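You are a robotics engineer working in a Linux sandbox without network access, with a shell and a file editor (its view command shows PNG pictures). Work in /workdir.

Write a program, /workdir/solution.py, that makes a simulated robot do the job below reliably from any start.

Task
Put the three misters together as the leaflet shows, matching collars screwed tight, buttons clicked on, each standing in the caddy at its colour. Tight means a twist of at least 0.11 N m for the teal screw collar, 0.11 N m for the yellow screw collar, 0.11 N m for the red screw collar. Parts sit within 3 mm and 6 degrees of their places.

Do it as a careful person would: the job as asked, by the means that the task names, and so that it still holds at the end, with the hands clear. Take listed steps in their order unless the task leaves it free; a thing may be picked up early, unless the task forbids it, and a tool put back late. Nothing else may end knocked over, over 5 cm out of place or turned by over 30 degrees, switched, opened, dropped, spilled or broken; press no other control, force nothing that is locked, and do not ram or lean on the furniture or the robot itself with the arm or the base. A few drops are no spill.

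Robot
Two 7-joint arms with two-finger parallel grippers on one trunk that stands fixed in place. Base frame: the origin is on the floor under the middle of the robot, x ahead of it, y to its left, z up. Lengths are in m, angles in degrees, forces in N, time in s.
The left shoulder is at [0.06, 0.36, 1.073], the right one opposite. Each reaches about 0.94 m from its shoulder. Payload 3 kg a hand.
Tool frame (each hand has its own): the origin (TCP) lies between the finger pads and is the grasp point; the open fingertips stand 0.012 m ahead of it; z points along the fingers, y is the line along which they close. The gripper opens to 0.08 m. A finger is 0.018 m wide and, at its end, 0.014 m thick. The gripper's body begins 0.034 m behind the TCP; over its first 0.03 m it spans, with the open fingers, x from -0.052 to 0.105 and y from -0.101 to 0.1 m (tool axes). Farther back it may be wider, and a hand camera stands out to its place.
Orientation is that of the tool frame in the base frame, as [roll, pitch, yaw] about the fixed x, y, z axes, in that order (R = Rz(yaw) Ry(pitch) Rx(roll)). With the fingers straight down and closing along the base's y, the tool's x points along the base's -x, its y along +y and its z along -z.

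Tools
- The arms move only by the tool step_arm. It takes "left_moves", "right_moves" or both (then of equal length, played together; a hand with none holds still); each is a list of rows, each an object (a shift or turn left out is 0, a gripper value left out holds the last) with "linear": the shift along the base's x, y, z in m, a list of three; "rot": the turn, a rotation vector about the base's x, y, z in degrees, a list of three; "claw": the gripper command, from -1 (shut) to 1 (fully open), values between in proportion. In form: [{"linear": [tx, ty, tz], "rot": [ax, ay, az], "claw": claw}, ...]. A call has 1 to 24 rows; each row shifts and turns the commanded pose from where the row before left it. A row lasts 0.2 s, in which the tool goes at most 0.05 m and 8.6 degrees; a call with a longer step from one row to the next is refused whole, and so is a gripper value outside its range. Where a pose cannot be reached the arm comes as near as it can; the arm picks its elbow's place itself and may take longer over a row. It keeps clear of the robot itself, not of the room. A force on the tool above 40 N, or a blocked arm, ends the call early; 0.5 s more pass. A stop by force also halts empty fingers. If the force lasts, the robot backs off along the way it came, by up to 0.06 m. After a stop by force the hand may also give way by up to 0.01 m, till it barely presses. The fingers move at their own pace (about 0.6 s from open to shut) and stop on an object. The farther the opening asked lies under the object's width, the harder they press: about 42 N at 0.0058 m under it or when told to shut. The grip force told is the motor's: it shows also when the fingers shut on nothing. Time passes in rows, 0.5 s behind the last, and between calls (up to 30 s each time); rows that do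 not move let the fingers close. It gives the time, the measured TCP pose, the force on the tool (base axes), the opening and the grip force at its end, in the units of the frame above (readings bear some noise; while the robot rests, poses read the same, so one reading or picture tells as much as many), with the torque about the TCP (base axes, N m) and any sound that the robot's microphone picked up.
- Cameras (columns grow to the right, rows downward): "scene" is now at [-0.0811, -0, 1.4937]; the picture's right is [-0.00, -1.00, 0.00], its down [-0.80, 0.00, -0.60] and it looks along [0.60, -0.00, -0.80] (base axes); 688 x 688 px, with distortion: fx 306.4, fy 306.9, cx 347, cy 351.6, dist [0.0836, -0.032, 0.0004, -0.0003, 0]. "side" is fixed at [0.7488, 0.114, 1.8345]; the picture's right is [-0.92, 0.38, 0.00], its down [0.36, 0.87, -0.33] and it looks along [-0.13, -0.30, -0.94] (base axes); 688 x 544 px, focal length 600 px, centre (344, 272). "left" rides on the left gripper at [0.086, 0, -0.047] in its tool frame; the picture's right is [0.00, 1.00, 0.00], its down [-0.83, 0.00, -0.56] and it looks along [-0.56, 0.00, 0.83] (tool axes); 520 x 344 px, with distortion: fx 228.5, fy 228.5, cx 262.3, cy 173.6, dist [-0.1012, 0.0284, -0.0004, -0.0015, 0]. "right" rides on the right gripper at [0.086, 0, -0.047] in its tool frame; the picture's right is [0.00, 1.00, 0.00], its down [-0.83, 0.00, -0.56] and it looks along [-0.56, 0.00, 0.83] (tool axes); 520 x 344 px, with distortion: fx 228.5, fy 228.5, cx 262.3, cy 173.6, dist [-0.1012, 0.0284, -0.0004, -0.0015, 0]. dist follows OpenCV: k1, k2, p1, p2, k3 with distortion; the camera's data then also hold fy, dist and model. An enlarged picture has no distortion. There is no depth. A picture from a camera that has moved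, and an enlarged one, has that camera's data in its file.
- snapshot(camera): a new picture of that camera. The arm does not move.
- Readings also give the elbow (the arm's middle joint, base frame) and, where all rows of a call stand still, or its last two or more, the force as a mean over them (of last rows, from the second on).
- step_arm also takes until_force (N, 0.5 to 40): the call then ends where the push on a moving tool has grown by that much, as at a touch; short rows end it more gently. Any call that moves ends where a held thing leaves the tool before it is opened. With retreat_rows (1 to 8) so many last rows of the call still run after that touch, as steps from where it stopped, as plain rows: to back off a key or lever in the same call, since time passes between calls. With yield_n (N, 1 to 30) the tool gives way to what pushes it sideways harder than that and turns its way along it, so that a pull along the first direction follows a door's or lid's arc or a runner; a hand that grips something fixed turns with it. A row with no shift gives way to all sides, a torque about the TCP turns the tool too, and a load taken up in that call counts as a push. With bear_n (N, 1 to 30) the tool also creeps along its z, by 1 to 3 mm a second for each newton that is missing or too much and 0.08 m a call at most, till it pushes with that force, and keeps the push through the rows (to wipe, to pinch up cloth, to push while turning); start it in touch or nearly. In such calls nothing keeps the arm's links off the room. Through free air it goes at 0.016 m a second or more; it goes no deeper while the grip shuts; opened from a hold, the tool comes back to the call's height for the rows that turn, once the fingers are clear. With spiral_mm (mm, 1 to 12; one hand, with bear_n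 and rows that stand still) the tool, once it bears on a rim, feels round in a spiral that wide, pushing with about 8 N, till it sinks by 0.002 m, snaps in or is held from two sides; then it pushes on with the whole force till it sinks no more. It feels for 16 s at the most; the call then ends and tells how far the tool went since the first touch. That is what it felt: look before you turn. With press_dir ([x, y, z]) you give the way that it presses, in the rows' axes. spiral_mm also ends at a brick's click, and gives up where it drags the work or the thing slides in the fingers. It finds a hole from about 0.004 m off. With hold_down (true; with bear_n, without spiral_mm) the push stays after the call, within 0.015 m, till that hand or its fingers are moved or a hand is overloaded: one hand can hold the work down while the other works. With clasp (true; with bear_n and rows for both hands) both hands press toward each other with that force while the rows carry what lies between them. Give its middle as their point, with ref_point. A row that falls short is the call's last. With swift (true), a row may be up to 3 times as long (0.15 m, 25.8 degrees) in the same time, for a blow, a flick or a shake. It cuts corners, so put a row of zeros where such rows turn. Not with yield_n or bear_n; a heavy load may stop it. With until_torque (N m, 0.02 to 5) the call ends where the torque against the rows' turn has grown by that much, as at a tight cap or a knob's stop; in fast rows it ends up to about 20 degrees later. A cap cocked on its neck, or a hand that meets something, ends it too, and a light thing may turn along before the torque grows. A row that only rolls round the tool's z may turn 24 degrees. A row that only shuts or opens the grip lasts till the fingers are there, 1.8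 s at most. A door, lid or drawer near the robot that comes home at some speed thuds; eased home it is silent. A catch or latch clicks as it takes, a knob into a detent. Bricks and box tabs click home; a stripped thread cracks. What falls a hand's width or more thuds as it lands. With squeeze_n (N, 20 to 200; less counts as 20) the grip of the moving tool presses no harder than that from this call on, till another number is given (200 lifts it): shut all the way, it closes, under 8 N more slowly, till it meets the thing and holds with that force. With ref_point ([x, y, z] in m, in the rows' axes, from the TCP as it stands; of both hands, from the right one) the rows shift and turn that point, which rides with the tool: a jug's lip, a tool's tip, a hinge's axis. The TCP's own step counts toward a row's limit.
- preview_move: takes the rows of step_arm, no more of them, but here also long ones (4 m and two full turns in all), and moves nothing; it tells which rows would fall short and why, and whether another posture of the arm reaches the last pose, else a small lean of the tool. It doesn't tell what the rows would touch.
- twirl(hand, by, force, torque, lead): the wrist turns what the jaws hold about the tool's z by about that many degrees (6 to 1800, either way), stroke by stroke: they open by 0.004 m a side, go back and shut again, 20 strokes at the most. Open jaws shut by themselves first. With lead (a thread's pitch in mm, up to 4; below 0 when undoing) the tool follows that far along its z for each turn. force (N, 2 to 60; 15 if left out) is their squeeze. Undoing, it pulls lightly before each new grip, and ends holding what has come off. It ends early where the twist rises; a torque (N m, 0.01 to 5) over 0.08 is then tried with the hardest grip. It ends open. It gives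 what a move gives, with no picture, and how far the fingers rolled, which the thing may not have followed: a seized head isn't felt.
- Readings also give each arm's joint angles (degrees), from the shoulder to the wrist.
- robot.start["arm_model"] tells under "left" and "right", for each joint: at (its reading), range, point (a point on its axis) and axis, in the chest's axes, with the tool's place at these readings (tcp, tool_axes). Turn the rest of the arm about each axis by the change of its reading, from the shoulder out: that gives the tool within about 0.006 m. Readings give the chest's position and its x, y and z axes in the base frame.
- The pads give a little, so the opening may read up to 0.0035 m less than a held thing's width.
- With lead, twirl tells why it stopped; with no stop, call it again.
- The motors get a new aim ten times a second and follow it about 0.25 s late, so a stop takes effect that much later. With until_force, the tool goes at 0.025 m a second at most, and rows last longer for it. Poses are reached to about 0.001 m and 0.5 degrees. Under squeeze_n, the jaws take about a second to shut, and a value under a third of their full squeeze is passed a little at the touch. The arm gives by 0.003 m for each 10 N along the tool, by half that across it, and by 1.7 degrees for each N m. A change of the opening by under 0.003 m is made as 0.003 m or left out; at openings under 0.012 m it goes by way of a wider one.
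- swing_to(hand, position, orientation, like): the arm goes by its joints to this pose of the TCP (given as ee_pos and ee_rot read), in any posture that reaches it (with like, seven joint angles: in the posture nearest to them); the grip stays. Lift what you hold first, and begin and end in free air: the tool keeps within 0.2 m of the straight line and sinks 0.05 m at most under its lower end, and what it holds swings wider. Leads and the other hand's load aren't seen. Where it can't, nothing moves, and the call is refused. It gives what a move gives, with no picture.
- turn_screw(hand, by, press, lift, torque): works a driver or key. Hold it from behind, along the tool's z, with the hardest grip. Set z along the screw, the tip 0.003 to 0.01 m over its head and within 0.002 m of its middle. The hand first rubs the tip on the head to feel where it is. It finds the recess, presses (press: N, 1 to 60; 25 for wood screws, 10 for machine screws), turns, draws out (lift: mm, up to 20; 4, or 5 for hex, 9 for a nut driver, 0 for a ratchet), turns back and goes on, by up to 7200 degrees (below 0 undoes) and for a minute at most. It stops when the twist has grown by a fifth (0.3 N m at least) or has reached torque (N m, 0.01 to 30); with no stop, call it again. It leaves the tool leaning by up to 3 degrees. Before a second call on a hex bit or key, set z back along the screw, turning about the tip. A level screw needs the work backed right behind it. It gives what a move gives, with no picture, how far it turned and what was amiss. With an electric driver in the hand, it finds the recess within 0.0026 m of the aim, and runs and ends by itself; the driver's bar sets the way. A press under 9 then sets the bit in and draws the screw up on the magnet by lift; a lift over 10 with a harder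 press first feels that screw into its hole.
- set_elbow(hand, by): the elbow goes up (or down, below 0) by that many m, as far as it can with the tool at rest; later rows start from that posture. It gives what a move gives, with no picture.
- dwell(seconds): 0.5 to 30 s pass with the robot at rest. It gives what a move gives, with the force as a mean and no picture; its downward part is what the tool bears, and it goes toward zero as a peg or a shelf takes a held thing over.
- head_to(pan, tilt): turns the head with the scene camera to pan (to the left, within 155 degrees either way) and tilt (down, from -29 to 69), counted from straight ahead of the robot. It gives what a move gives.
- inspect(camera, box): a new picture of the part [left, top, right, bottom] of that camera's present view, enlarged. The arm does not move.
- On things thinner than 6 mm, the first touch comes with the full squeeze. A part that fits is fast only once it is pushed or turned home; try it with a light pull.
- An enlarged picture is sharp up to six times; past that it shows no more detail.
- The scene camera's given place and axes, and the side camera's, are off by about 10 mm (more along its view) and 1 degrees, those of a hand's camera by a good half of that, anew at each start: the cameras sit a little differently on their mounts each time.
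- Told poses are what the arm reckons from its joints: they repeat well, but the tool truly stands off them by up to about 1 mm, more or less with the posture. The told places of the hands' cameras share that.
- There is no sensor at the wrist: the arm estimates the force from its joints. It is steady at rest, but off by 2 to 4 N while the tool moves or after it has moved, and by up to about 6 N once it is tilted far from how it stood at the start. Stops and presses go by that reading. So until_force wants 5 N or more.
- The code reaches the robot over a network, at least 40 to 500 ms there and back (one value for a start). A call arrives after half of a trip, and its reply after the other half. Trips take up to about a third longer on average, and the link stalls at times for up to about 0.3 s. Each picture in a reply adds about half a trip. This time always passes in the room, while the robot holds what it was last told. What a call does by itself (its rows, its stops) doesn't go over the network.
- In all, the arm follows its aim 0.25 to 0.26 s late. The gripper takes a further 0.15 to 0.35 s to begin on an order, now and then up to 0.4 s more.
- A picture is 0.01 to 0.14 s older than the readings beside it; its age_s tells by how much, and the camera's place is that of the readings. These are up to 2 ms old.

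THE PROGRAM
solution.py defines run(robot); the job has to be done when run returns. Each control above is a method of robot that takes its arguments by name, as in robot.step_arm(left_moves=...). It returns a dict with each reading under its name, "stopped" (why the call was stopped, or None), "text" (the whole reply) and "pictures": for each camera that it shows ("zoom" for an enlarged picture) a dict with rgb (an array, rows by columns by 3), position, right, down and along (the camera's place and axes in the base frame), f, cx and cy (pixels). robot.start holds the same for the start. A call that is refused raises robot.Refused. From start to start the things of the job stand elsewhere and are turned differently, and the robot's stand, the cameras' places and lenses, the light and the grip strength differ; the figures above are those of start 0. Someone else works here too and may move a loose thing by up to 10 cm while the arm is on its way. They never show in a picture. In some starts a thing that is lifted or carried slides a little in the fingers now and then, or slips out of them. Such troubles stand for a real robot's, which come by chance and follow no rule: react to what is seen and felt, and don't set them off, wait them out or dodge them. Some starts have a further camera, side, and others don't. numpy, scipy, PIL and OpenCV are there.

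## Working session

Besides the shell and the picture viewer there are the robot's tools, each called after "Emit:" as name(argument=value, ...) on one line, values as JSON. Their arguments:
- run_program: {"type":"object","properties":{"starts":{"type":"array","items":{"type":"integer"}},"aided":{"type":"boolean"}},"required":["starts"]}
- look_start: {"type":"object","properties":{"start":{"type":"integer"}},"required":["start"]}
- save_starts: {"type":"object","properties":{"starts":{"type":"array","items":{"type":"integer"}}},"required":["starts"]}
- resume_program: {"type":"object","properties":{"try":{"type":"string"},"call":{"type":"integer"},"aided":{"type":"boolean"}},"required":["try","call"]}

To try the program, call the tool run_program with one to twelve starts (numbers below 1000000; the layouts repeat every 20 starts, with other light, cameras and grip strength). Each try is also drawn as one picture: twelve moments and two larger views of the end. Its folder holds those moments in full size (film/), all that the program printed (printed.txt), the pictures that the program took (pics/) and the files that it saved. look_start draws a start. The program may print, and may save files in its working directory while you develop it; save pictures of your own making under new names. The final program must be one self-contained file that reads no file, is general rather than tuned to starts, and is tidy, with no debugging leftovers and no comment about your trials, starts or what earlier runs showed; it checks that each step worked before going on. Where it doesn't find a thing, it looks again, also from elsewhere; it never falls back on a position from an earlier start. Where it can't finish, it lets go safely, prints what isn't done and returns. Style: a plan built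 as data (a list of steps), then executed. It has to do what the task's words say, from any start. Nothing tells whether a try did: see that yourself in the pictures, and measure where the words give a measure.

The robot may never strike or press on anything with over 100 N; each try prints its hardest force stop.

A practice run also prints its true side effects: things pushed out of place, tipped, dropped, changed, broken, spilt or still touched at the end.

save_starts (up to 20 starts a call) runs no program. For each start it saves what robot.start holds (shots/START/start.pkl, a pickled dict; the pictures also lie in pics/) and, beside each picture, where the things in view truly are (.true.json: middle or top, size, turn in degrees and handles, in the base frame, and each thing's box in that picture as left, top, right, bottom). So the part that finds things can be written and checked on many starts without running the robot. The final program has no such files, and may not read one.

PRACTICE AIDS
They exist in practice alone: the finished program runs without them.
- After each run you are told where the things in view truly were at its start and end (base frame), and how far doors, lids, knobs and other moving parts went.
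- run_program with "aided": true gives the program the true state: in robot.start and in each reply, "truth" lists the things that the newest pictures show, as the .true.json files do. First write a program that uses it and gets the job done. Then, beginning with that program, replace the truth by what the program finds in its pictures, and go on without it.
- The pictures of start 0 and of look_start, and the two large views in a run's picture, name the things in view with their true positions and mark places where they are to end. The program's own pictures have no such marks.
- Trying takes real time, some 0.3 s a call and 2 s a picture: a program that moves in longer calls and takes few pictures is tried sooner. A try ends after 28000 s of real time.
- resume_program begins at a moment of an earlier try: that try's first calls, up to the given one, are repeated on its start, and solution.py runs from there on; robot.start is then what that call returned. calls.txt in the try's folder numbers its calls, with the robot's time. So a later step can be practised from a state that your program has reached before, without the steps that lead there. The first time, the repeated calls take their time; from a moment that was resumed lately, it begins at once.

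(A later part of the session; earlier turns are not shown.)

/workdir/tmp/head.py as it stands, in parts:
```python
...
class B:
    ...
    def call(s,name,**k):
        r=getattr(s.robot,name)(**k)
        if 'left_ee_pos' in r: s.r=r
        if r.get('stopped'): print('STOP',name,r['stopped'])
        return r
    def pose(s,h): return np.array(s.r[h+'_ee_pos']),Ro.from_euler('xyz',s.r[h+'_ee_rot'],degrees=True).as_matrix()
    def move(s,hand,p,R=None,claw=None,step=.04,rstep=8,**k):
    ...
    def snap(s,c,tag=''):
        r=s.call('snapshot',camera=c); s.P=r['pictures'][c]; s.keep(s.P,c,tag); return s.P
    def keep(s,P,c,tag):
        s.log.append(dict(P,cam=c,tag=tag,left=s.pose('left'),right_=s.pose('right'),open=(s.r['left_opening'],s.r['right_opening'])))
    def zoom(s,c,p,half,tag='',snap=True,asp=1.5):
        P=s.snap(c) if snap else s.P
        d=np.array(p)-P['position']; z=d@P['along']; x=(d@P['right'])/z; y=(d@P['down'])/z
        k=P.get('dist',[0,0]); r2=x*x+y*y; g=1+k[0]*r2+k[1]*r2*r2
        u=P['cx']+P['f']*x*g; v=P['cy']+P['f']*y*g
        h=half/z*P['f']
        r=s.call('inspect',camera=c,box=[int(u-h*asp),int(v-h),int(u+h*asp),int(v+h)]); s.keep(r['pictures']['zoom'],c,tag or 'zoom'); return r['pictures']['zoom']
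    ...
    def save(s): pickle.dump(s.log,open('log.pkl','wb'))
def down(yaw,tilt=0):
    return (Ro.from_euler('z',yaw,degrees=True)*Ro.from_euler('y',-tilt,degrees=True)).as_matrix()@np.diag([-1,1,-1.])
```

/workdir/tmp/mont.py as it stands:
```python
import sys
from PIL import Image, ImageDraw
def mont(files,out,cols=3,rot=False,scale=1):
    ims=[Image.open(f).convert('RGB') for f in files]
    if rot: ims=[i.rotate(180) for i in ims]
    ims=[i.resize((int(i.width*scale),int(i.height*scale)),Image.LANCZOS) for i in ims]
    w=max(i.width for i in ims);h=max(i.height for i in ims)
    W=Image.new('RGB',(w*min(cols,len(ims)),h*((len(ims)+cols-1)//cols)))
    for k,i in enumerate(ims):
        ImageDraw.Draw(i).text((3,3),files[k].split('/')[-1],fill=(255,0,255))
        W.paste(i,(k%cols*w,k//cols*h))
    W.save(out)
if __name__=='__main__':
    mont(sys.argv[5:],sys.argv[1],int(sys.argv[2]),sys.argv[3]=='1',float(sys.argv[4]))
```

View /workdir/tmp/hand.png

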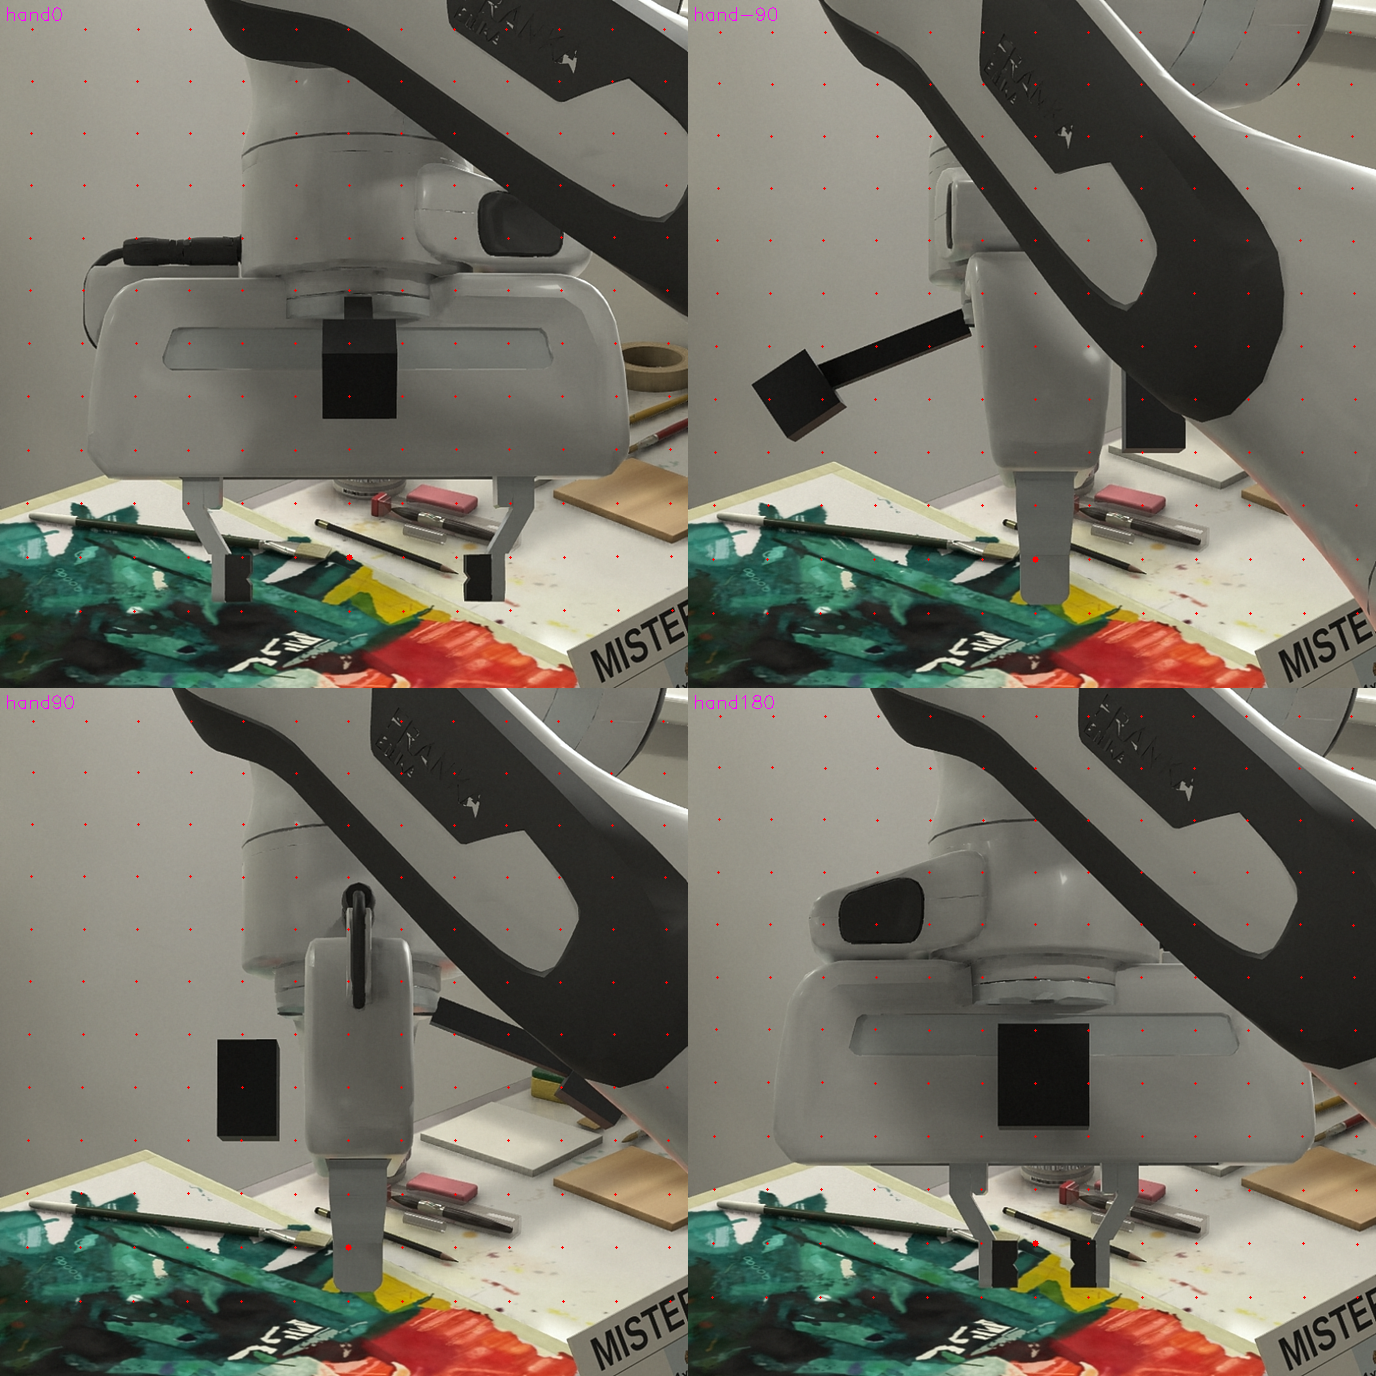

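View /workdir/tmp/fing.png

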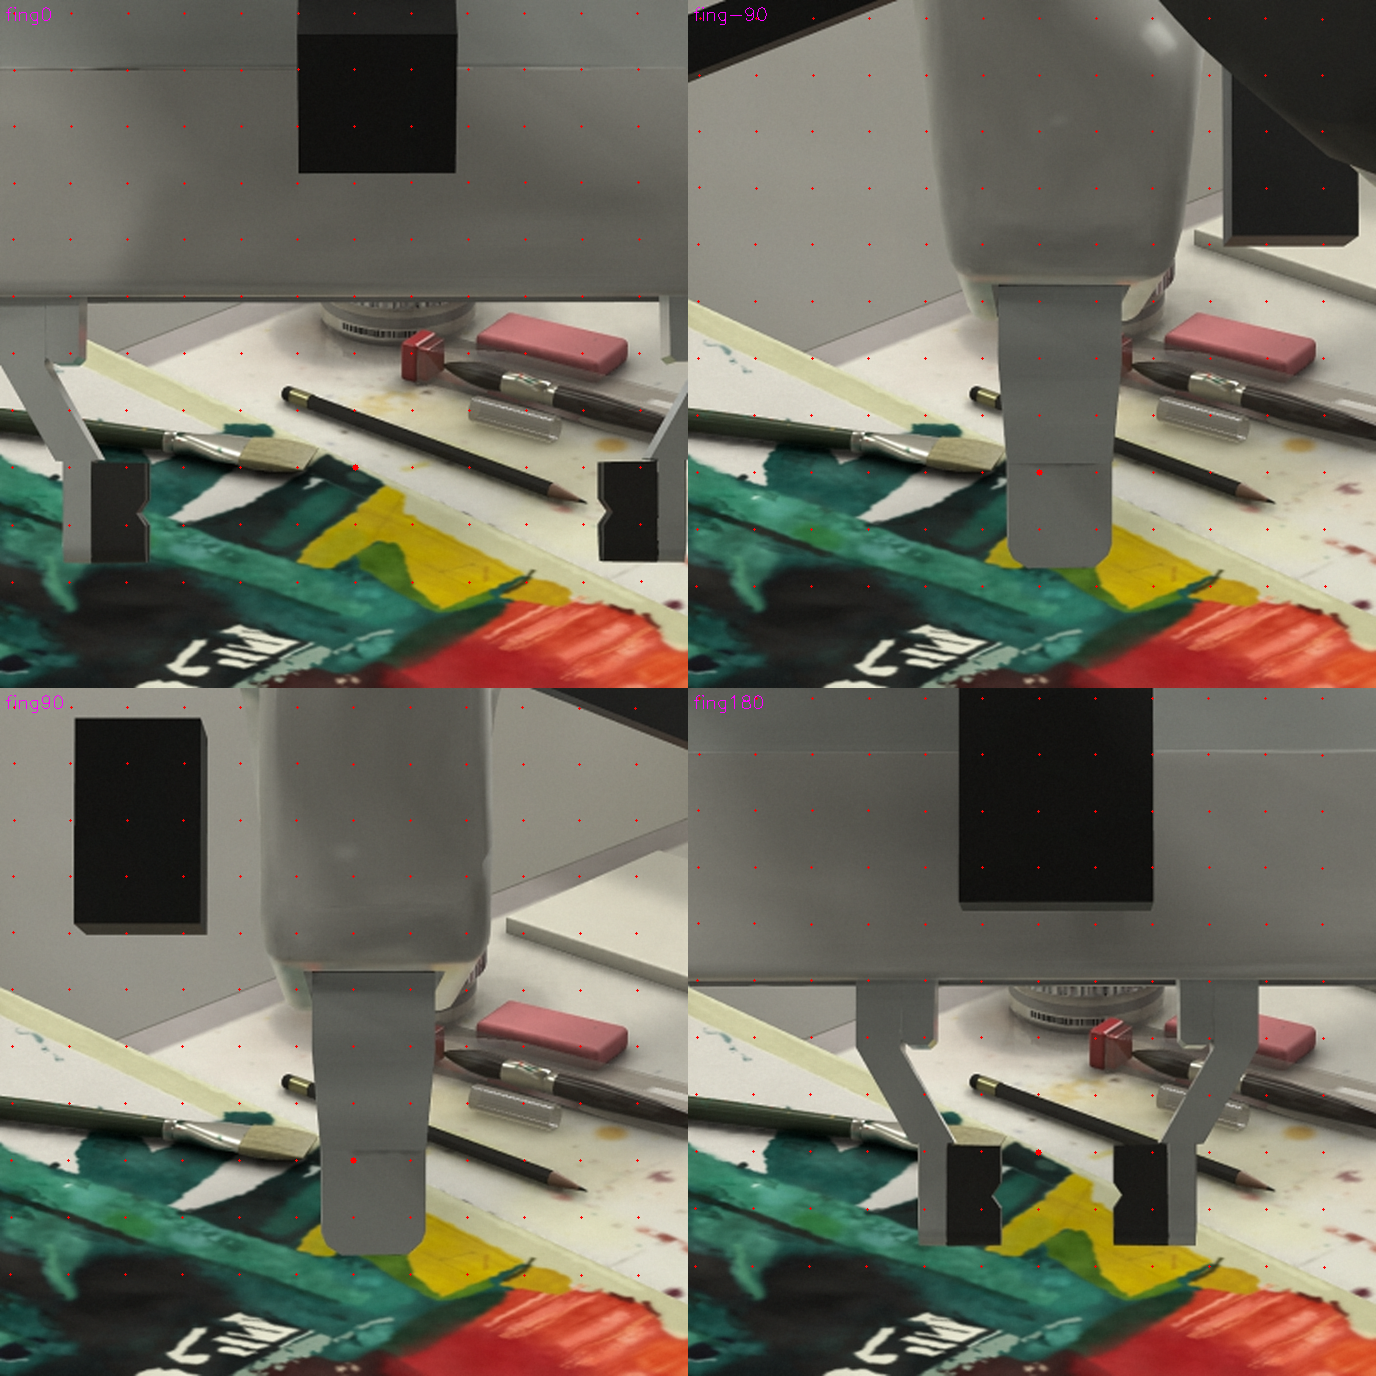

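View /workdir/tmp/a.png

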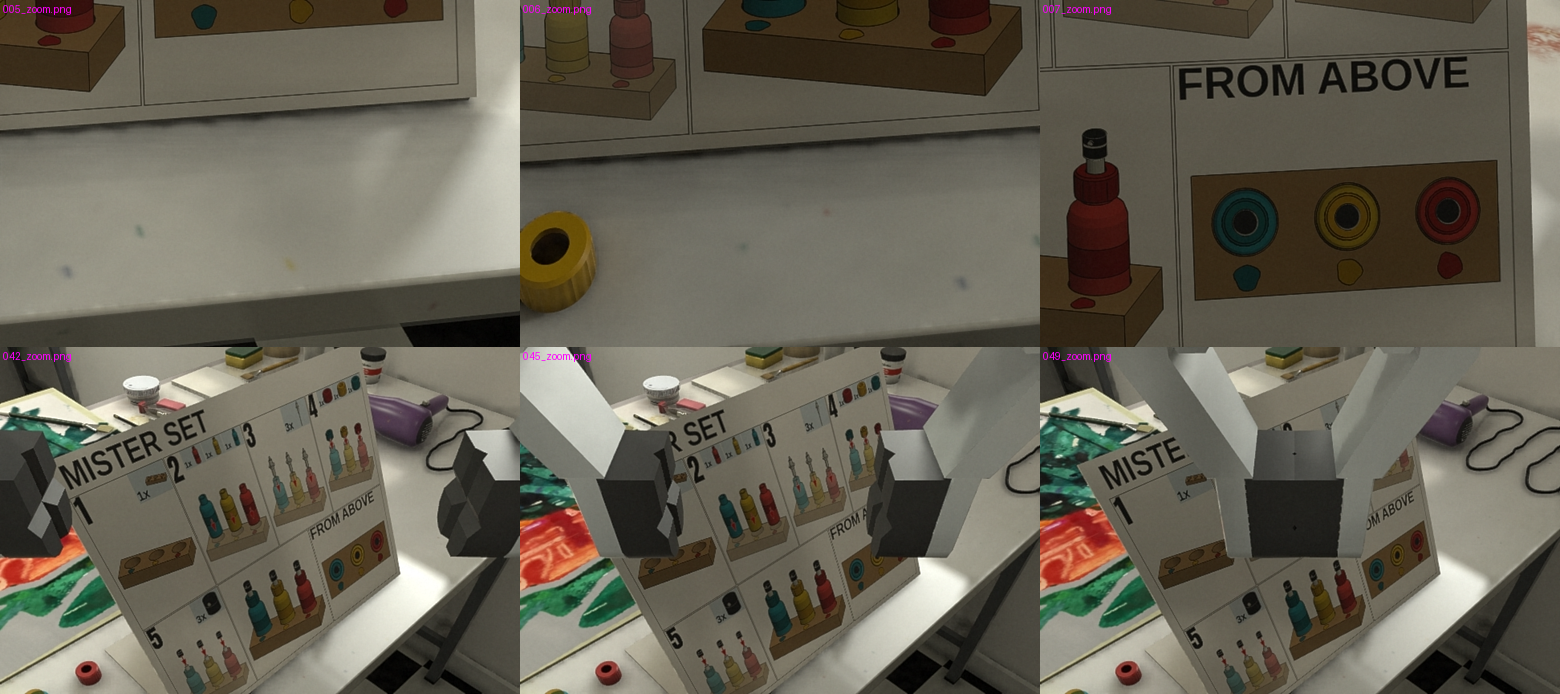

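```bash
cd /workdir; cat tmp/head.py > solution.py; cat >> solution.py <<'E'
def run(robot):
    b=B(robot)
    for h,s in (('left',1),('right',-1)):
        p,R=b.pose(h); b.move(h,[p[0],p[1],1.17])
        b.move(h,[0.40,0.42*s,1.2],down(0))
    V={'right':[(.52,-.30,1.15,20,0),(.62,-.30,1.15,60,-10),(.66,-.12,1.13,90,-15),(.60,-.04,1.10,80,0),(.60,-.04,1.10,20,0),(.60,-.04,1.10,-40,0),(.60,-.04,1.10,-90,0),(.56,-.02,1.15,0,-32),(.50,.02,1.12,10,-10)],
       'left':[(.50,.22,1.13,-30,-10),(.56,.10,1.10,-80,0),(.56,.10,1.10,-20,0),(.56,.10,1.10,40,0),(.56,.10,1.10,90,0),(.54,.06,1.15,-10,-32),(.66,.06,1.12,-50,-15)]}
    for h,s in (('right',-1),('left',1)):
        for v in V[h]:
            b.move(h,v[:3],down(*v[3:])); b.call('dwell',seconds=.5); b.snap(h,'survey')
            b.log[-1]['q']=b.r[h+'_joint angles']
        b.move(h,[0.40,0.42*s,1.2],down(0))
    b.save()
E
```

```text
(no output)
```

Emit:
run_program(starts=[0,8], aided=true)

```text
start 0: the program ran to its end; ended at 72 s after 54 calls; force stops 0; side effects: none; picture: runs/005_start0/film.png
truly, at the start (base frame, m): wooden caddy middle [0.599, 0.058, 0.816], turned -54.0 degrees; teal mister bottle middle [0.613, -0.099, 0.849], turned 159.0 degrees; spray pump middle [0.456, 0.138, 0.867], turned -45.0 degrees; yellow mister bottle middle [0.708, -0.079, 0.849], turned 116.0 degrees; spray pump middle [0.488, 0.17, 0.867], turned -45.0 degrees; red mister bottle middle [0.639, -0.196, 0.849], turned 98.0 degrees; spray pump middle [0.52, 0.202, 0.867], turned -45.0 degrees; teal screw collar middle [0.762, -0.031, 0.808], turned -20.0 degrees; spray button middle [0.521, -0.072, 0.807], turned -177.0 degrees; yellow screw collar middle [0.728, -0.299, 0.808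], turned -101.0 degrees; spray button middle [0.444, 0.037, 0.807], turned 100.0 degrees; red screw collar middle [0.81, -0.081, 0.808], turned -57.0 degrees; spray button middle [0.582, -0.047, 0.807], turned -78.0 degrees; drying stand middle [0.488, 0.17, 0.85], turned 45.0 degrees; pail's wire loop middle [0.645, 0.352, 0.898], turned to -0.0 degrees (shut 0.0, open 85.0); wide wash brush middle [0.672, 0.467, 0.901], turned -55.0 degrees
truly, at the end (base frame, m): wooden caddy middle [0.599, 0.058, 0.816], turned -54.0 degrees; teal mister bottle middle [0.613, -0.099, 0.849], turned 159.0 degrees; spray pump middle [0.456, 0.138, 0.867], turned -45.0 degrees; yellow mister bottle middle [0.708, -0.079, 0.849], turned 116.0 degrees; spray pump middle [0.488, 0.17, 0.867], turned -45.0 degrees; red mister bottle middle [0.639, -0.196, 0.849], turned 98.0 degrees; spray pump middle [0.52, 0.202, 0.867], turned -45.0 degrees; teal screw collar middle [0.762, -0.031, 0.808], turned -20.0 degrees; spray button middle [0.521, -0.072, 0.807], turned -177.0 degrees; yellow screw collar middle [0.728, -0.299, 0.808], turned -101.0 degrees; spray button middle [0.444, 0.037, 0.807], turned 100.0 degrees; red screw collar middle [0.81, -0.081, 0.808], turned -57.0 degrees; spray button middle [0.582, -0.047, 0.807], turned -78.0 degrees; wide wash brush middle [0.672, 0.467, 0.901], turned -55.0 degrees; black flat brush middle [0.691, 0.481, 0.902], turned -48.0 degrees
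truly, parts that move: pail's wire loop turns from 0 (shut) to 85 (open) degrees: -0 at the start, -0 to -0 on the way, -0 at the end

start 8: the program ran to its end; ended at 83 s after 54 calls; force stops 0; side effects: none; picture: runs/005_start8/film.png
truly, at the start (base frame, m): wooden caddy middle [0.732, 0.035, 0.816], turned -37.0 degrees; teal mister bottle middle [0.852, -0.067, 0.849], turned -45.0 degrees; spray pump middle [0.57, 0.102, 0.867], turned -49.0 degrees; yellow mister bottle middle [0.717, -0.102, 0.849], turned 61.0 degrees; spray pump middle [0.604, 0.131, 0.867], turned -49.0 degrees; red mister bottle middle [0.587, -0.026, 0.849], turned -27.0 degrees; spray pump middle [0.638, 0.161, 0.867], turned -49.0 degrees; teal screw collar middle [0.922, -0.103, 0.808], turned -77.0 degrees; spray button middle [0.558, -0.072, 0.807], turned 168.0 degrees; yellow screw collar middle [0.825, -0.124, 0.808], turned 111.0 degrees; spray button middle [0.665, -0.027, 0.807], turned 83.0 degrees; red screw collar middle [0.781, -0.242, 0.808], turned -102.0 degrees; spray button middle [0.754, -0.138, 0.807], turned -128.0 degrees; drying stand middle [0.604, 0.131, 0.85], turned 41.0 degrees; pail's wire loop middle [0.751, 0.316, 0.898], turned to -0.0 degrees (shut 0.0, open 85.0); wide wash brush middle [0.778, 0.431, 0.901], turned -55.0 degrees
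truly, at the end (base frame, m): wooden caddy middle [0.732, 0.035, 0.816], turned -37.0 degrees; teal mister bottle middle [0.852, -0.067, 0.849], turned -45.0 degrees; spray pump middle [0.57, 0.102, 0.867], turned -49.0 degrees; yellow mister bottle middle [0.717, -0.102, 0.849], turned 61.0 degrees; spray pump middle [0.604, 0.131, 0.867], turned -49.0 degrees; red mister bottle middle [0.587, -0.026, 0.849], turned -27.0 degrees; spray pump middle [0.638, 0.161, 0.867], turned -49.0 degrees; teal screw collar middle [0.922, -0.103, 0.808], turned -77.0 degrees; spray button middle [0.558, -0.072, 0.807], turned 168.0 degrees; yellow screw collar middle [0.825, -0.124, 0.808], turned 111.0 degrees; spray button middle [0.665, -0.027, 0.807], turned 83.0 degrees; red screw collar middle [0.781, -0.242, 0.808], turned -102.0 degrees; spray button middle [0.754, -0.138, 0.807], turned -128.0 degrees
truly, parts that move: pail's wire loop turns from 0 (shut) to 85 (open) degrees: -0 at the start, -0 to -0 on the way, -0 at the end
```

```bash
cd /workdir; F=($(ls runs/005_start8/pics/*.png | tail -n +5)); python3 tmp/mont.py tmp/a.png 4 1 0.85 ${F[@]}; python3 - <<'E'
import pickle,numpy as np
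from scipy.spatial.transform import Rotation as Ro
np.set_printoptions(precision=4,suppress=True,linewidth=200)
for s in (0,8):
  L=pickle.load(open(f'runs/005_start{s}/log.pkl','rb'))
  for P in L[:11]:
    p,R=P['left'] if P['cam']=='left' else P['right_']
    C=np.array([P['right'],P['down'],P['along']]).T
    print(P['cam'],R.T@(P['position']-p),(R.T@C)[:,2],(R.T@C)[:,0],P['q'])
  print(P['f'],P['cx'],P['cy'],P['dist'],P['rgb'].shape)
E
```

```text
right [ 0.0847  0.0001 -0.0475] [-0.5617  0.0019  0.8274] [ 0.0013  1.     -0.0012] [8.8, -17.1, -1.0, 125.5, -0.6, 71.6, -11.9]
right [ 0.0849 -0.0005 -0.0477] [-0.5626  0.0001  0.8268] [0.0005 1.0001 0.0003] [10.6, 4.2, -2.0, 100.4, -7.6, 82.1, -50.0]
right [ 0.085  -0.0007 -0.048 ] [-0.5633 -0.0005  0.8262] [0.0003 1.     0.0009] [20.3, 20.5, 6.9, 81.7, -15.7, 85.0, -60.7]
right [ 0.0851 -0.0007 -0.0474] [-0.563   0.0003  0.8265] [ 0.0002  1.0001 -0.0003] [21.1, 13.0, 10.5, 97.5, -2.5, 69.7, -47.8]
right [ 0.085   0.0003 -0.0475] [-0.5629  0.0007  0.8265] [-0.0001  1.     -0.0008] [25.3, 13.1, 6.0, 97.1, -1.4, 70.2, 11.5]
right [ 0.0855  0.001  -0.0473] [-0.5612  0.0018  0.8277] [ 0.0015  1.     -0.0012] [29.4, 13.0, 1.4, 97.2, -0.6, 69.9, 71.0]
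right [ 0.0862  0.001  -0.0472] [-0.5614 -0.0005  0.8274] [0.0003 1.     0.0008] [42.8, 13.2, -13.5, 97.6, 3.4, 69.6, 118.6]
right [ 0.0853  0.0006 -0.0476] [-0.5628  0.0008  0.8266] [ 0.0012  1.     -0.0002] [28.6, 30.7, -0.5, 62.3, 16.3, 114.8, 31.5]
right [ 0.085   0.0003 -0.0475] [-0.5626  0.002   0.8267] [ 0.0017  1.     -0.0012] [37.3, 9.5, 2.0, 97.6, 4.6, 81.5, 28.1]
left [ 0.0856  0.0001 -0.0466] [-0.5626  0.0012  0.8267] [ 0.0009  1.     -0.0008] [13.8, -11.2, 4.3, 120.7, -1.3, 80.0, -11.7]
left [ 0.0859  0.0001 -0.0471] [-0.5619  0.0001  0.8272] [0.0014 1.0001 0.0008] [19.7, 1.9, 7.9, 111.7, -0.4, 66.7, -52.2]
228.5 262.3 173.6 [-0.1012  0.0284 -0.0004 -0.0015  0.    ] (344, 520, 3)
right [ 0.0859  0.001  -0.0476] [-0.5637 -0.001   0.826 ] [-0.      1.0001  0.0013] [7.4, -17.5, -0.2, 125.7, 0.1, 71.7, -12.7]
right [ 0.0855  0.0009 -0.0474] [-0.5629 -0.0011  0.8266] [-0.0008  1.      0.0008] [9.3, 4.0, -0.6, 100.9, -7.9, 81.2, -49.7]
right [ 0.0851  0.0003 -0.0479] [-0.5624 -0.0018  0.8269] [-0.0006  1.      0.0019] [19.5, 20.9, 8.2, 81.0, -16.5, 85.9, -60.5]
right [ 0.0851  0.0006 -0.0474] [-0.5622 -0.0026  0.827 ] [-0.001   1.      0.0024] [19.9, 13.1, 11.8, 97.5, -2.7, 69.7, -47.8]
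right [ 0.0859  0.001  -0.0478] [-0.563  -0.0005  0.8265] [0.0001 1.     0.0007] [24.2, 12.9, 7.1, 97.6, -1.7, 69.5, 12.2]
right [ 0.0866  0.0002 -0.0471] [-0.5635  0.0001  0.8262] [-0.0004  1.     -0.0004] [28.2, 13.0, 2.6, 97.1, -0.3, 70.2, 70.6]
right [ 0.0864 -0.0006 -0.0472] [-0.5625  0.0011  0.8268] [-0.0012  1.     -0.0021] [41.9, 13.1, -12.4, 97.5, 2.9, 69.6, 118.7]
right [ 0.0864  0.0008 -0.047 ] [-0.5639  0.0005  0.8258] [-0.      1.     -0.0006] [27.9, 31.1, 0.6, 61.6, 15.9, 115.2, 31.9]
right [ 0.0861  0.0011 -0.0475] [-0.564  -0.0005  0.8259] [-0.0001  1.      0.0005] [36.5, 9.5, 3.1, 97.6, 4.2, 81.5, 28.5]
left [ 0.0859 -0.0002 -0.0464] [-0.564   0.001   0.8258] [-0.0001  1.     -0.0015] [15.4, -11.0, 2.8, 120.5, -1.4, 80.3, -11.5]
left [ 0.0856 -0.0001 -0.0467] [-0.5631  0.0008  0.8264] [ 0.0004  1.     -0.0007] [21.2, 1.3, 6.3, 112.8, -0.3, 65.6, -52.6]
228.5 262.3 173.6 [-0.1012  0.0284 -0.0004 -0.0015  0.    ] (344, 520, 3)
```

View /workdir/tmp/a.png

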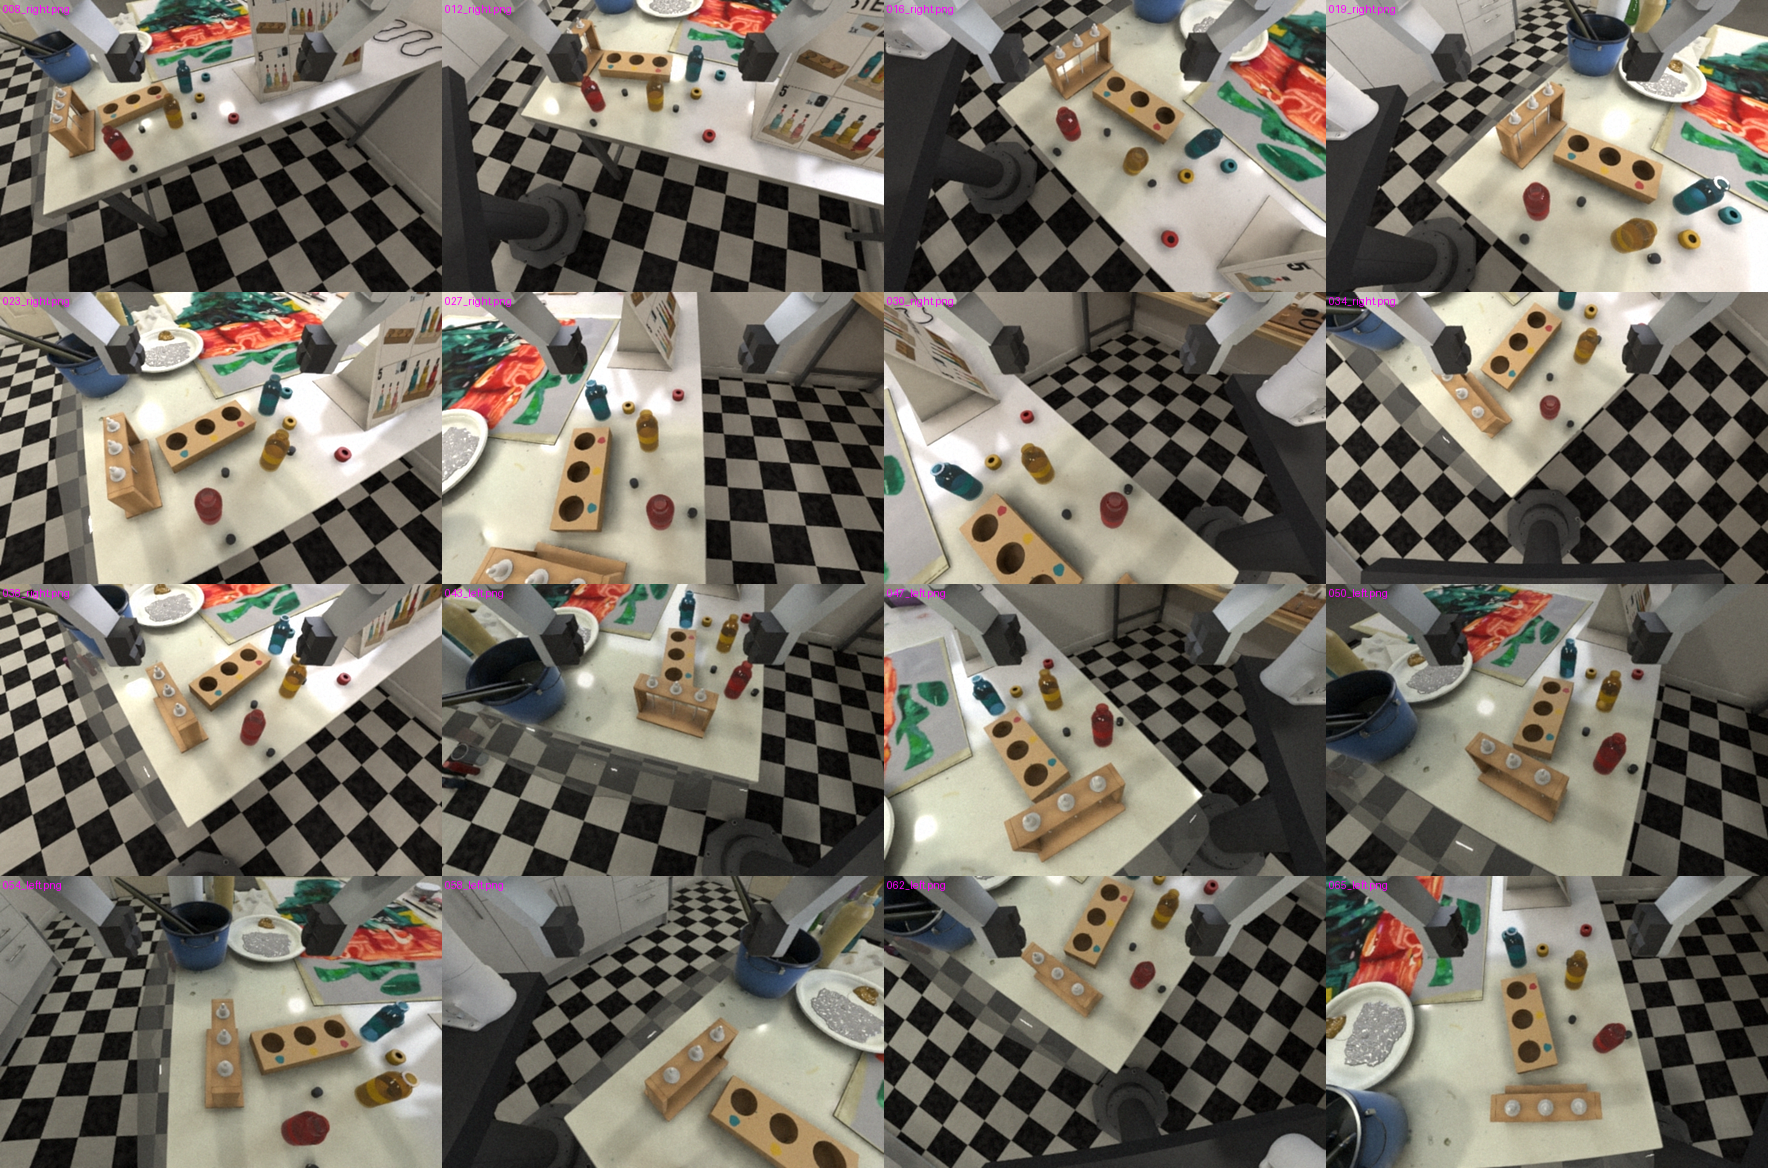

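```bash
cd /workdir; cat > tmp/cal.py <<'E'
import pickle,numpy as np,cv2,sys,time
from scipy.spatial.transform import Rotation as Ro
from scipy.optimize import least_squares
np.set_printoptions(precision=2,suppress=True,linewidth=200)
A=np.radians(34.23)
M0=np.array([[0,-np.cos(A),-np.sin(A)],[1,0,0],[0,-np.sin(A),np.cos(A)]]); m0=np.array([0.0856,0,-0.047])
def dist(P,x,y):
    k=P.get('dist')
    if k is None: return x,y
    r2=np.minimum(x*x+y*y,4); g=1+k[0]*r2+k[1]*r2*r2
    return x*g+2*k[2]*x*y+k[3]*(r2+2*x*x), y*g+k[2]*(r2+2*y*y)+2*k[3]*x*y
def proj(P,c,C,X):
    d=(X-c)@C; z=np.maximum(d[...,2],1e-3); x,y=dist(P,d[...,0]/z,d[...,1]/z)
    return np.stack([P['cx']+P['f']*x-OFF,P['cy']+P.get('fy',P['f'])*y-OFF],-1)
OFF=0.0
def told(P): return P['position'],np.array([P['right'],P['down'],P['along']]).T
def ortho(P,c,C,z,x0,y0,n,res):
    g=np.stack(np.meshgrid(x0+res*np.arange(n[0]),y0+res*np.arange(n[1]),[z],indexing='ij'),-1)[:,:,0]
    uv=proj(P,c,C,g).astype(np.float32)
    gray=cv2.cvtColor(P['rgb'],cv2.COLOR_RGB2GRAY)
    ok=np.full(gray.shape,255,np.uint8); ok[240:,60:200]=0; ok[240:,325:465]=0; ok[290:,:200]=0; ok[290:,325:]=0
    m=cv2.remap(ok,uv[...,0],uv[...,1],cv2.INTER_NEAREST)
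    d=g-c; m[(-d[...,2]/np.linalg.norm(d,axis=-1))<0.5]=0
    return cv2.remap(gray,uv[...,0],uv[...,1],cv2.INTER_CUBIC),cv2.erode(m,np.ones((15,15),np.uint8),borderValue=0)
def flat(im):
    f=im.astype(np.float32); f=cv2.GaussianBlur(f,(0,0),1.0); m=cv2.GaussianBlur(f,(0,0),8); s=np.sqrt(cv2.GaussianBlur((f-m)**2,(0,0),8))
    return np.clip(128+60*(f-m)/(s+8),0,255).astype(np.uint8)
def tracks(V,cams,planes):
    obs=[];pts=[]
    for z,x0,y0,n,res,mx in planes:
        O=[ortho(P,*c,z,x0,y0,n,res) for P,c in zip(V,cams)]; F=[flat(o[0]) for o in O]
        taken=np.full(n,255,np.uint8)
        for i in range(len(V)):
            k=cv2.goodFeaturesToTrack(O[i][0],mx,0.03,8,mask=O[i][1]&taken,blockSize=7)
            if k is None: continue
            seen=[[(i,q)] for q in k[:,0]]
            for j in range(len(V)):
                if j==i: continue
                lk=dict(winSize=(17,17),maxLevel=2,criteria=(3,30,.005))
                q,s,e=cv2.calcOpticalFlowPyrLK(F[i],F[j],k,None,**lk)
                b,s2,_=cv2.calcOpticalFlowPyrLK(F[j],F[i],q,None,**lk)
                for a in range(len(k)):
                    u,v=q[a,0]
                    if s[a] and s2[a] and e[a]<10 and np.linalg.norm(b[a]-k[a])<.3 and 0<=v<n[0]-1 and 0<=u<n[1]-1 and O[j][1][int(v),int(u)]: seen[a].append((j,q[a,0]))
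            for t in seen:
                if len(t)>=3:
                    for j,q in t:
                        X=np.array([x0+res*q[1],y0+res*q[0],z]); d=(X-cams[j][0])@cams[j][1]
                        obs.append((len(pts),j,*(d/np.linalg.norm(d))))
                    pts.append(z); cv2.circle(taken,tuple(int(a) for a in t[0][1]),6,0,-1)
    return np.array(obs),np.array(pts)
def tri(obs,npt,c,C,w=None):
    pi=obs[:,0].astype(int); vi=obs[:,1].astype(int)
    d=np.einsum('nij,nj->ni',C[vi],obs[:,2:]); Pm=np.eye(3)-d[:,:,None]*d[:,None,:]
    if w is not None: Pm=Pm*w[:,None,None]
    H=np.zeros((npt,3,3)); g=np.zeros((npt,3)); np.add.at(H,pi,Pm); np.add.at(g,pi,np.einsum('nij,nj->ni',Pm,c[vi]))
    X=np.linalg.solve(H+1e-9*np.eye(3),g[...,None])[...,0]
    e=np.einsum('nji,nj->ni',C[vi],X[pi]-c[vi]); e/=np.linalg.norm(e,axis=1,keepdims=True)
    return X,(e-obs[:,2:])*228
def calib(V,src,free=False):
    if src=='cam':
        base=[told(P) for P in V]
    else:
        T=[P['left'] if P['cam']=='left' else P['right_'] for P in V]
        base=[(p+R@m0,(R@M0 if src=='tcp' else told(P)[1])) for (p,R),P in zip(T,V)]
    c0=np.array([b[0] for b in base]);C0=np.array([b[1] for b in base]); n=len(V)
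    def cams(x):
        c=c0+C0@x[:3]*1e-3; C=C0@Ro.from_rotvec(x[3:6],degrees=True).as_matrix()
        if len(x)>6:
            y=x[6:].reshape(n,6); c=c+y[:,:3]*1e-3; C=Ro.from_rotvec(y[:,3:],degrees=True).as_matrix()@C
        return c,C
    x=np.zeros(6)
    for it in range(2):
        c,C=cams(x)
        obs,pts=tracks(V,list(zip(c,C)),[(0.8,.3,-.45,(800,900),.001,150),(0,-.3,-1.1,(600,700),.003,100)])
        w=np.ones(len(obs))
        for k in range(5):
            if free and it==1 and k==3: x=np.r_[x,np.zeros(6*n)]
            def f(x):
                e=tri(obs,len(pts),*cams(x),w)[1]*np.sqrt(w)[:,None]
                return np.r_[e.ravel()/.3,(x[6:].reshape(-1,6)/[.5,.5,.5,.05,.05,.05]).ravel()]
            X,e=tri(obs,len(pts),*cams(x),w); en=np.linalg.norm(e,axis=1); s=max(np.median(en)*1.5,.15)
            w=1/(1+(en/s)**2)**2*(np.abs(X[:,2]-pts)<.05)[obs[:,0].astype(int)]+1e-6
            x=least_squares(f,x,diff_step=None,method='lm').x
    X,e=tri(obs,len(pts),*cams(x),w); en=np.linalg.norm(e,axis=1)
    zt=X[pts>.5,2]
    print(src,free,'mount',x[:6],'n',len(obs),(pts>.5).sum(),(pts<.5).sum(),'med %.3f'%np.median(en),'zt',np.percentile(zt,[25,50,75])*1000,'zf %.1f'%(np.median(X[pts<.5,2])*1000))
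    if free: print(x[6:].reshape(-1,6).T)
    return x
if __name__=='__main__':
  for s in (0,8):
    L=pickle.load(open(f'runs/005_start{s}/log.pkl','rb'))
    for h in ('right','left'):
        V=[P for P in L if P['cam']==h]
        print(s,h)
        for src in ('cam','tcp','mix'):
            t=time.time(); calib(V,src)
        if s==0: calib(V,'cam',True)
        print(np.array([told(P)[0]-(lambda p,R:p+R@m0)(*(P['left'] if h=='left' else P['right_'])) for P in V]).T*1000)
E
python3 tmp/cal.py
```

```text
0 right
cam False mount [-0.03  3.73  7.62  0.04  0.01 -0.01] n 1328 258 31 med 0.128 zt [803.19 807.82 831.2 ] zf 15.6
tcp False mount [ 0.15  3.89  6.43  0.01 -0.02 -0.01] n 1447 284 31 med 0.109 zt [805.85 806.51 831.91] zf 13.2
mix False mount [ 0.18  3.74  7.1   0.06 -0.03  0.02] n 1363 266 30 med 0.117 zt [802.48 808.88 830.97] zf 47.5
cam True mount [-0.13  3.77  7.48  0.06  0.02 -0.01] n 1328 258 31 med 0.093 zt [802.98 807.51 831.41] zf 12.0
[[ 0.05  0.05 -0.01 -0.11 -0.04  0.03 -0.07 -0.02  0.11]
 [-0.12  0.05 -0.14 -0.01  0.15  0.01  0.12 -0.13  0.08]
 [-0.1  -0.2  -0.02  0.17  0.    0.05  0.02 -0.1   0.19]
 [-0.01 -0.02 -0.    0.01  0.01 -0.   -0.    0.    0.01]
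 [ 0.    0.01 -0.   -0.   -0.01 -0.    0.   -0.01 -0.  ]
 [-0.01  0.01  0.   -0.01  0.01 -0.01  0.   -0.01  0.01]]
[[0.77 0.82 0.7  0.76 0.48 0.69 1.05 0.64 0.63]
 [0.41 0.47 0.84 0.37 0.5  0.75 0.58 0.6  0.38]
 [0.5  0.52 0.77 0.45 0.5  0.3  0.25 0.36 0.38]]
0 left
cam False mount [-1.04  1.24  7.01 -0.46  0.   -0.61] n 755 147 11 med 0.108 zt [800.82 813.06 830.9 ] zf 13.8
tcp False mount [-1.12  0.67  7.31 -0.51  0.06 -0.66] n 791 151 13 med 0.070 zt [804.53 812.31 830.97] zf 5.0
mix False mount [-0.99  1.84  6.2  -0.39  0.01 -0.58] n 766 149 11 med 0.114 zt [802.   813.59 831.51] zf 24.1
cam True mount [-1.17  1.27  6.66 -0.47  0.02 -0.61] n 755 147 11 med 0.092 zt [801.66 813.22 831.07] zf 12.7
[[-0.05  0.03  0.06  0.06 -0.04 -0.01 -0.03]
 [ 0.07 -0.03  0.09 -0.19  0.05  0.03 -0.01]
 [-0.02 -0.18  0.05  0.18  0.06 -0.18  0.09]
 [-0.   -0.   -0.   -0.    0.01  0.    0.01]
 [ 0.01 -0.01  0.   -0.    0.    0.01 -0.  ]
 [ 0.01 -0.01  0.01 -0.   -0.   -0.01  0.  ]]
[[-0.04  0.05 -0.26 -0.22  0.08  0.03 -0.04]
 [ 0.1   0.3   0.18  0.17 -0.2   0.13  0.39]
 [-0.38  0.1  -0.35 -0.4  -0.3  -0.1  -0.38]]
8 right
cam False mount [-0.06  2.29  0.12  0.06  0.56 -0.02] n 1386 246 71 med 0.154 zt [804.76 828.7  831.98] zf -8.0
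tcp False mount [-0.06  2.01 -0.1  -0.01  0.56 -0.08] n 1361 243 70 med 0.140 zt [803.93 814.16 832.11] zf 3.2
mix False mount [-0.12  1.96  0.31  0.02  0.56 -0.02] n 1384 241 71 med 0.157 zt [804.77 821.25 831.65] zf -5.1
[[-0.59 -0.71 -0.29 -0.5  -0.66 -0.64 -0.57 -0.66 -0.62]
 [ 0.82  0.6   0.75  0.55  0.83  0.85  0.8   0.85  1.01]
 [ 0.65  0.42  0.76  0.45  0.8   0.1   0.2   0.4   0.62]]
8 left
cam False mount [ 0.78  2.82  5.45 -0.39  0.57  0.23] n 733 122 34 med 0.115 zt [803.64 830.93 831.86] zf 8.8
tcp False mount [ 0.5   1.68  5.98 -0.49  0.6   0.29] n 694 115 30 med 0.108 zt [805.02 831.07 831.83] zf 2.8
mix False mount [ 0.78  2.95  5.15 -0.36  0.57  0.23] n 700 115 32 med 0.123 zt [804.77 831.93 832.61] zf 6.1
[[-0.44 -0.09 -0.52 -0.57  0.13 -0.23 -0.18]
 [-0.01  0.02 -0.21 -0.04 -0.42 -0.13  0.05]
 [-0.55 -0.35 -0.2  -0.1  -0.55 -0.19 -0.31]]
```

```bash
cd /workdir; cat > tmp/off.py <<'E'
import json,numpy as np,cv2,sys
sys.path.insert(0,'tmp')
from cal import dist
def load(f):
    P=json.load(open(f+'.json')); P['g']=cv2.imread(f+'.png',0).astype(np.float32); return P
d='runs/003_start0/pics/'
for a,b in [('002_right','003_zoom'),('002_right','004_zoom'),('002_right','005_zoom'),('002_right','006_zoom'),('010_right','011_zoom'),('014_right','015_zoom'),('018_right','019_zoom'),('023_left','024_zoom'),('026_left','027_zoom')]:
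    S,Z=load(d+a),load(d+b)
    out=[]
    for offs,offz in [(0,0),(.5,.5),(0,.5)]:
        h,w=Z['g'].shape; u,v=np.meshgrid(np.arange(w),np.arange(h))
        x=(u+offz-Z['cx'])/Z['f']; y=(v+offz-Z['cy'])/Z['f']
        x,y=dist(S,x,y); m=cv2.remap(S['g'],(S['cx']+S['f']*x-offs).astype('f4'),(S['cy']+S['fy']*y-offs).astype('f4'),cv2.INTER_LANCZOS4)
        k=Z['f']/S['f']
        W=np.eye(2,3,dtype='f4'); cc,W=cv2.findTransformECC(cv2.GaussianBlur(Z['g'],(0,0),k*.6),m,W,cv2.MOTION_AFFINE)
        out.append((W@[w/2,h/2,1]-[w/2,h/2])/k)
    print(b,'k %.2f'%k,np.round(out,2).tolist(),np.round(np.diag(W[:,:2]),4),np.round(np.array(Z['along'])-S['along'],4),np.round(np.array(Z['position'])-S['position'],4))
E
python3 tmp/off.py
```

```text
003_zoom k 2.65 [[-0.68, -0.3], [-0.32, 0.05], [-0.87, -0.49]] [1. 1.] [ 0. -0.  0.] [-0.  0.  0.]
004_zoom k 2.63 [[-0.86, -0.21], [-0.53, 0.13], [-1.05, -0.4]] [1. 1.] [ 0. -0.  0.] [-0.  0.  0.]
005_zoom k 2.74 [[-0.93, -0.64], [-0.59, -0.31], [-1.11, -0.83]] [1. 1.] [ 0. -0.  0.] [-0.  0.  0.]
006_zoom k 2.73 [[-0.98, -0.51], [-0.64, -0.18], [-1.16, -0.7]] [1. 1.] [ 0. -0.  0.] [-0.  0.  0.]
011_zoom k 3.98 [[-0.81, -0.52], [-0.43, -0.12], [-0.93, -0.63]] [1.   0.99] [0. 0. 0.] [-0. -0. -0.]
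015_zoom k 2.67 [[-0.22, -0.27], [0.15, 0.07], [-0.41, -0.46]] [1. 1.] [-0.  0.  0.] [0. 0. 0.]
019_zoom k 6.74 [[-0.88, -0.21], [-0.46, 0.21], [-0.96, -0.29]] [0.99 0.97] [0. 0. 0.] [-0. -0. -0.]
024_zoom k 2.79 [[-0.17, -0.39], [0.15, -0.06], [-0.34, -0.56]] [1. 1.] [0. 0. 0.] [-0.  0.  0.]
027_zoom k 2.33 [[-0.13, -0.92], [0.17, -0.64], [-0.34, -1.13]] [1. 1.] [-0.  0. -0.] [-0.  0.  0.]
```

```bash
cd /workdir; cat tmp/head.py > solution.py; cat >> solution.py <<'E'
def run(robot):
    b=B(robot); h='right'
    b.move('left',[0.40,0.42,1.2],down(0))
    for v in [(.62,-.30,1.15,60,-10),(.66,-.12,1.13,90,-15),(.60,-.04,1.10,80,0),(.60,-.04,1.10,20,0),(.60,-.04,1.10,-40,0),(.60,-.04,1.10,-90,0),(.56,-.02,1.15,0,-32),(.50,.02,1.12,10,-10)]:
        b.move(h,v[:3],down(*v[3:])); b.call('dwell',seconds=.5); b.snap(h,'survey')
    b.move(h,[.6,.02,1.05],down(0)); b.call('dwell',seconds=2)
    b.snap(h,'off')
    for bx in [[100,30,280,150],[240,30,420,150],[170,130,350,250],[200,240,320,320]]:
        r=b.call('inspect',camera=h,box=bx); b.keep(r['pictures']['zoom'],h,'offz')
    def look(tag,c,zt,half,yaws,tilt=0):
        for y in yaws:
            b.move(h,[c[0],c[1],zt],down(y,tilt)); b.call('dwell',seconds=.5); b.zoom(h,c,half,tag)
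    look('caddy',[0.599,0.058,0.83],.99,.085,[-54,36,100])
    look('pump',[0.456,0.138,0.908],.955,.022,[-45,30,100])
    b.move(h,[.6,0,1.0],down(40))
    look('bottle',[0.613,-0.099,0.86],.96,.05,[-40,40,110])
    look('neck',[0.613,-0.099,0.893],.94,.022,[110,40,-40])
    b.move(h,[.6,-.06,1.0],down(40))
    look('button',[0.521,-0.072,0.807],.91,.018,[-30,30,80])
    b.move(h,[.52,-.07,1.0]); b.move(h,[.76,-.03,1.0])
    look('collar',[0.762,-0.031,0.808],.91,.022,[80,30,-20])
    b.move(h,[.76,-.03,1.0]); b.move(h,[.6,-.1,1.0],down(20))
    for d in [0,.0003,.0003,.0003,.0003,-.0003,-.0003,-.0003,-.0003,.001,-.001,0,0]:
        b.call('step_arm',right_moves=[dict(linear=[d,d,d])]); print(d,b.r['right_ee_pos'],b.r['right_ee_rot'],end=' ')
        b.call('dwell',seconds=.5); print(b.r['right_ee_pos'],b.r['right_ee_rot'],b.r['right_wrist_force'])
    b.save()
E
```

```text
(no output)
```

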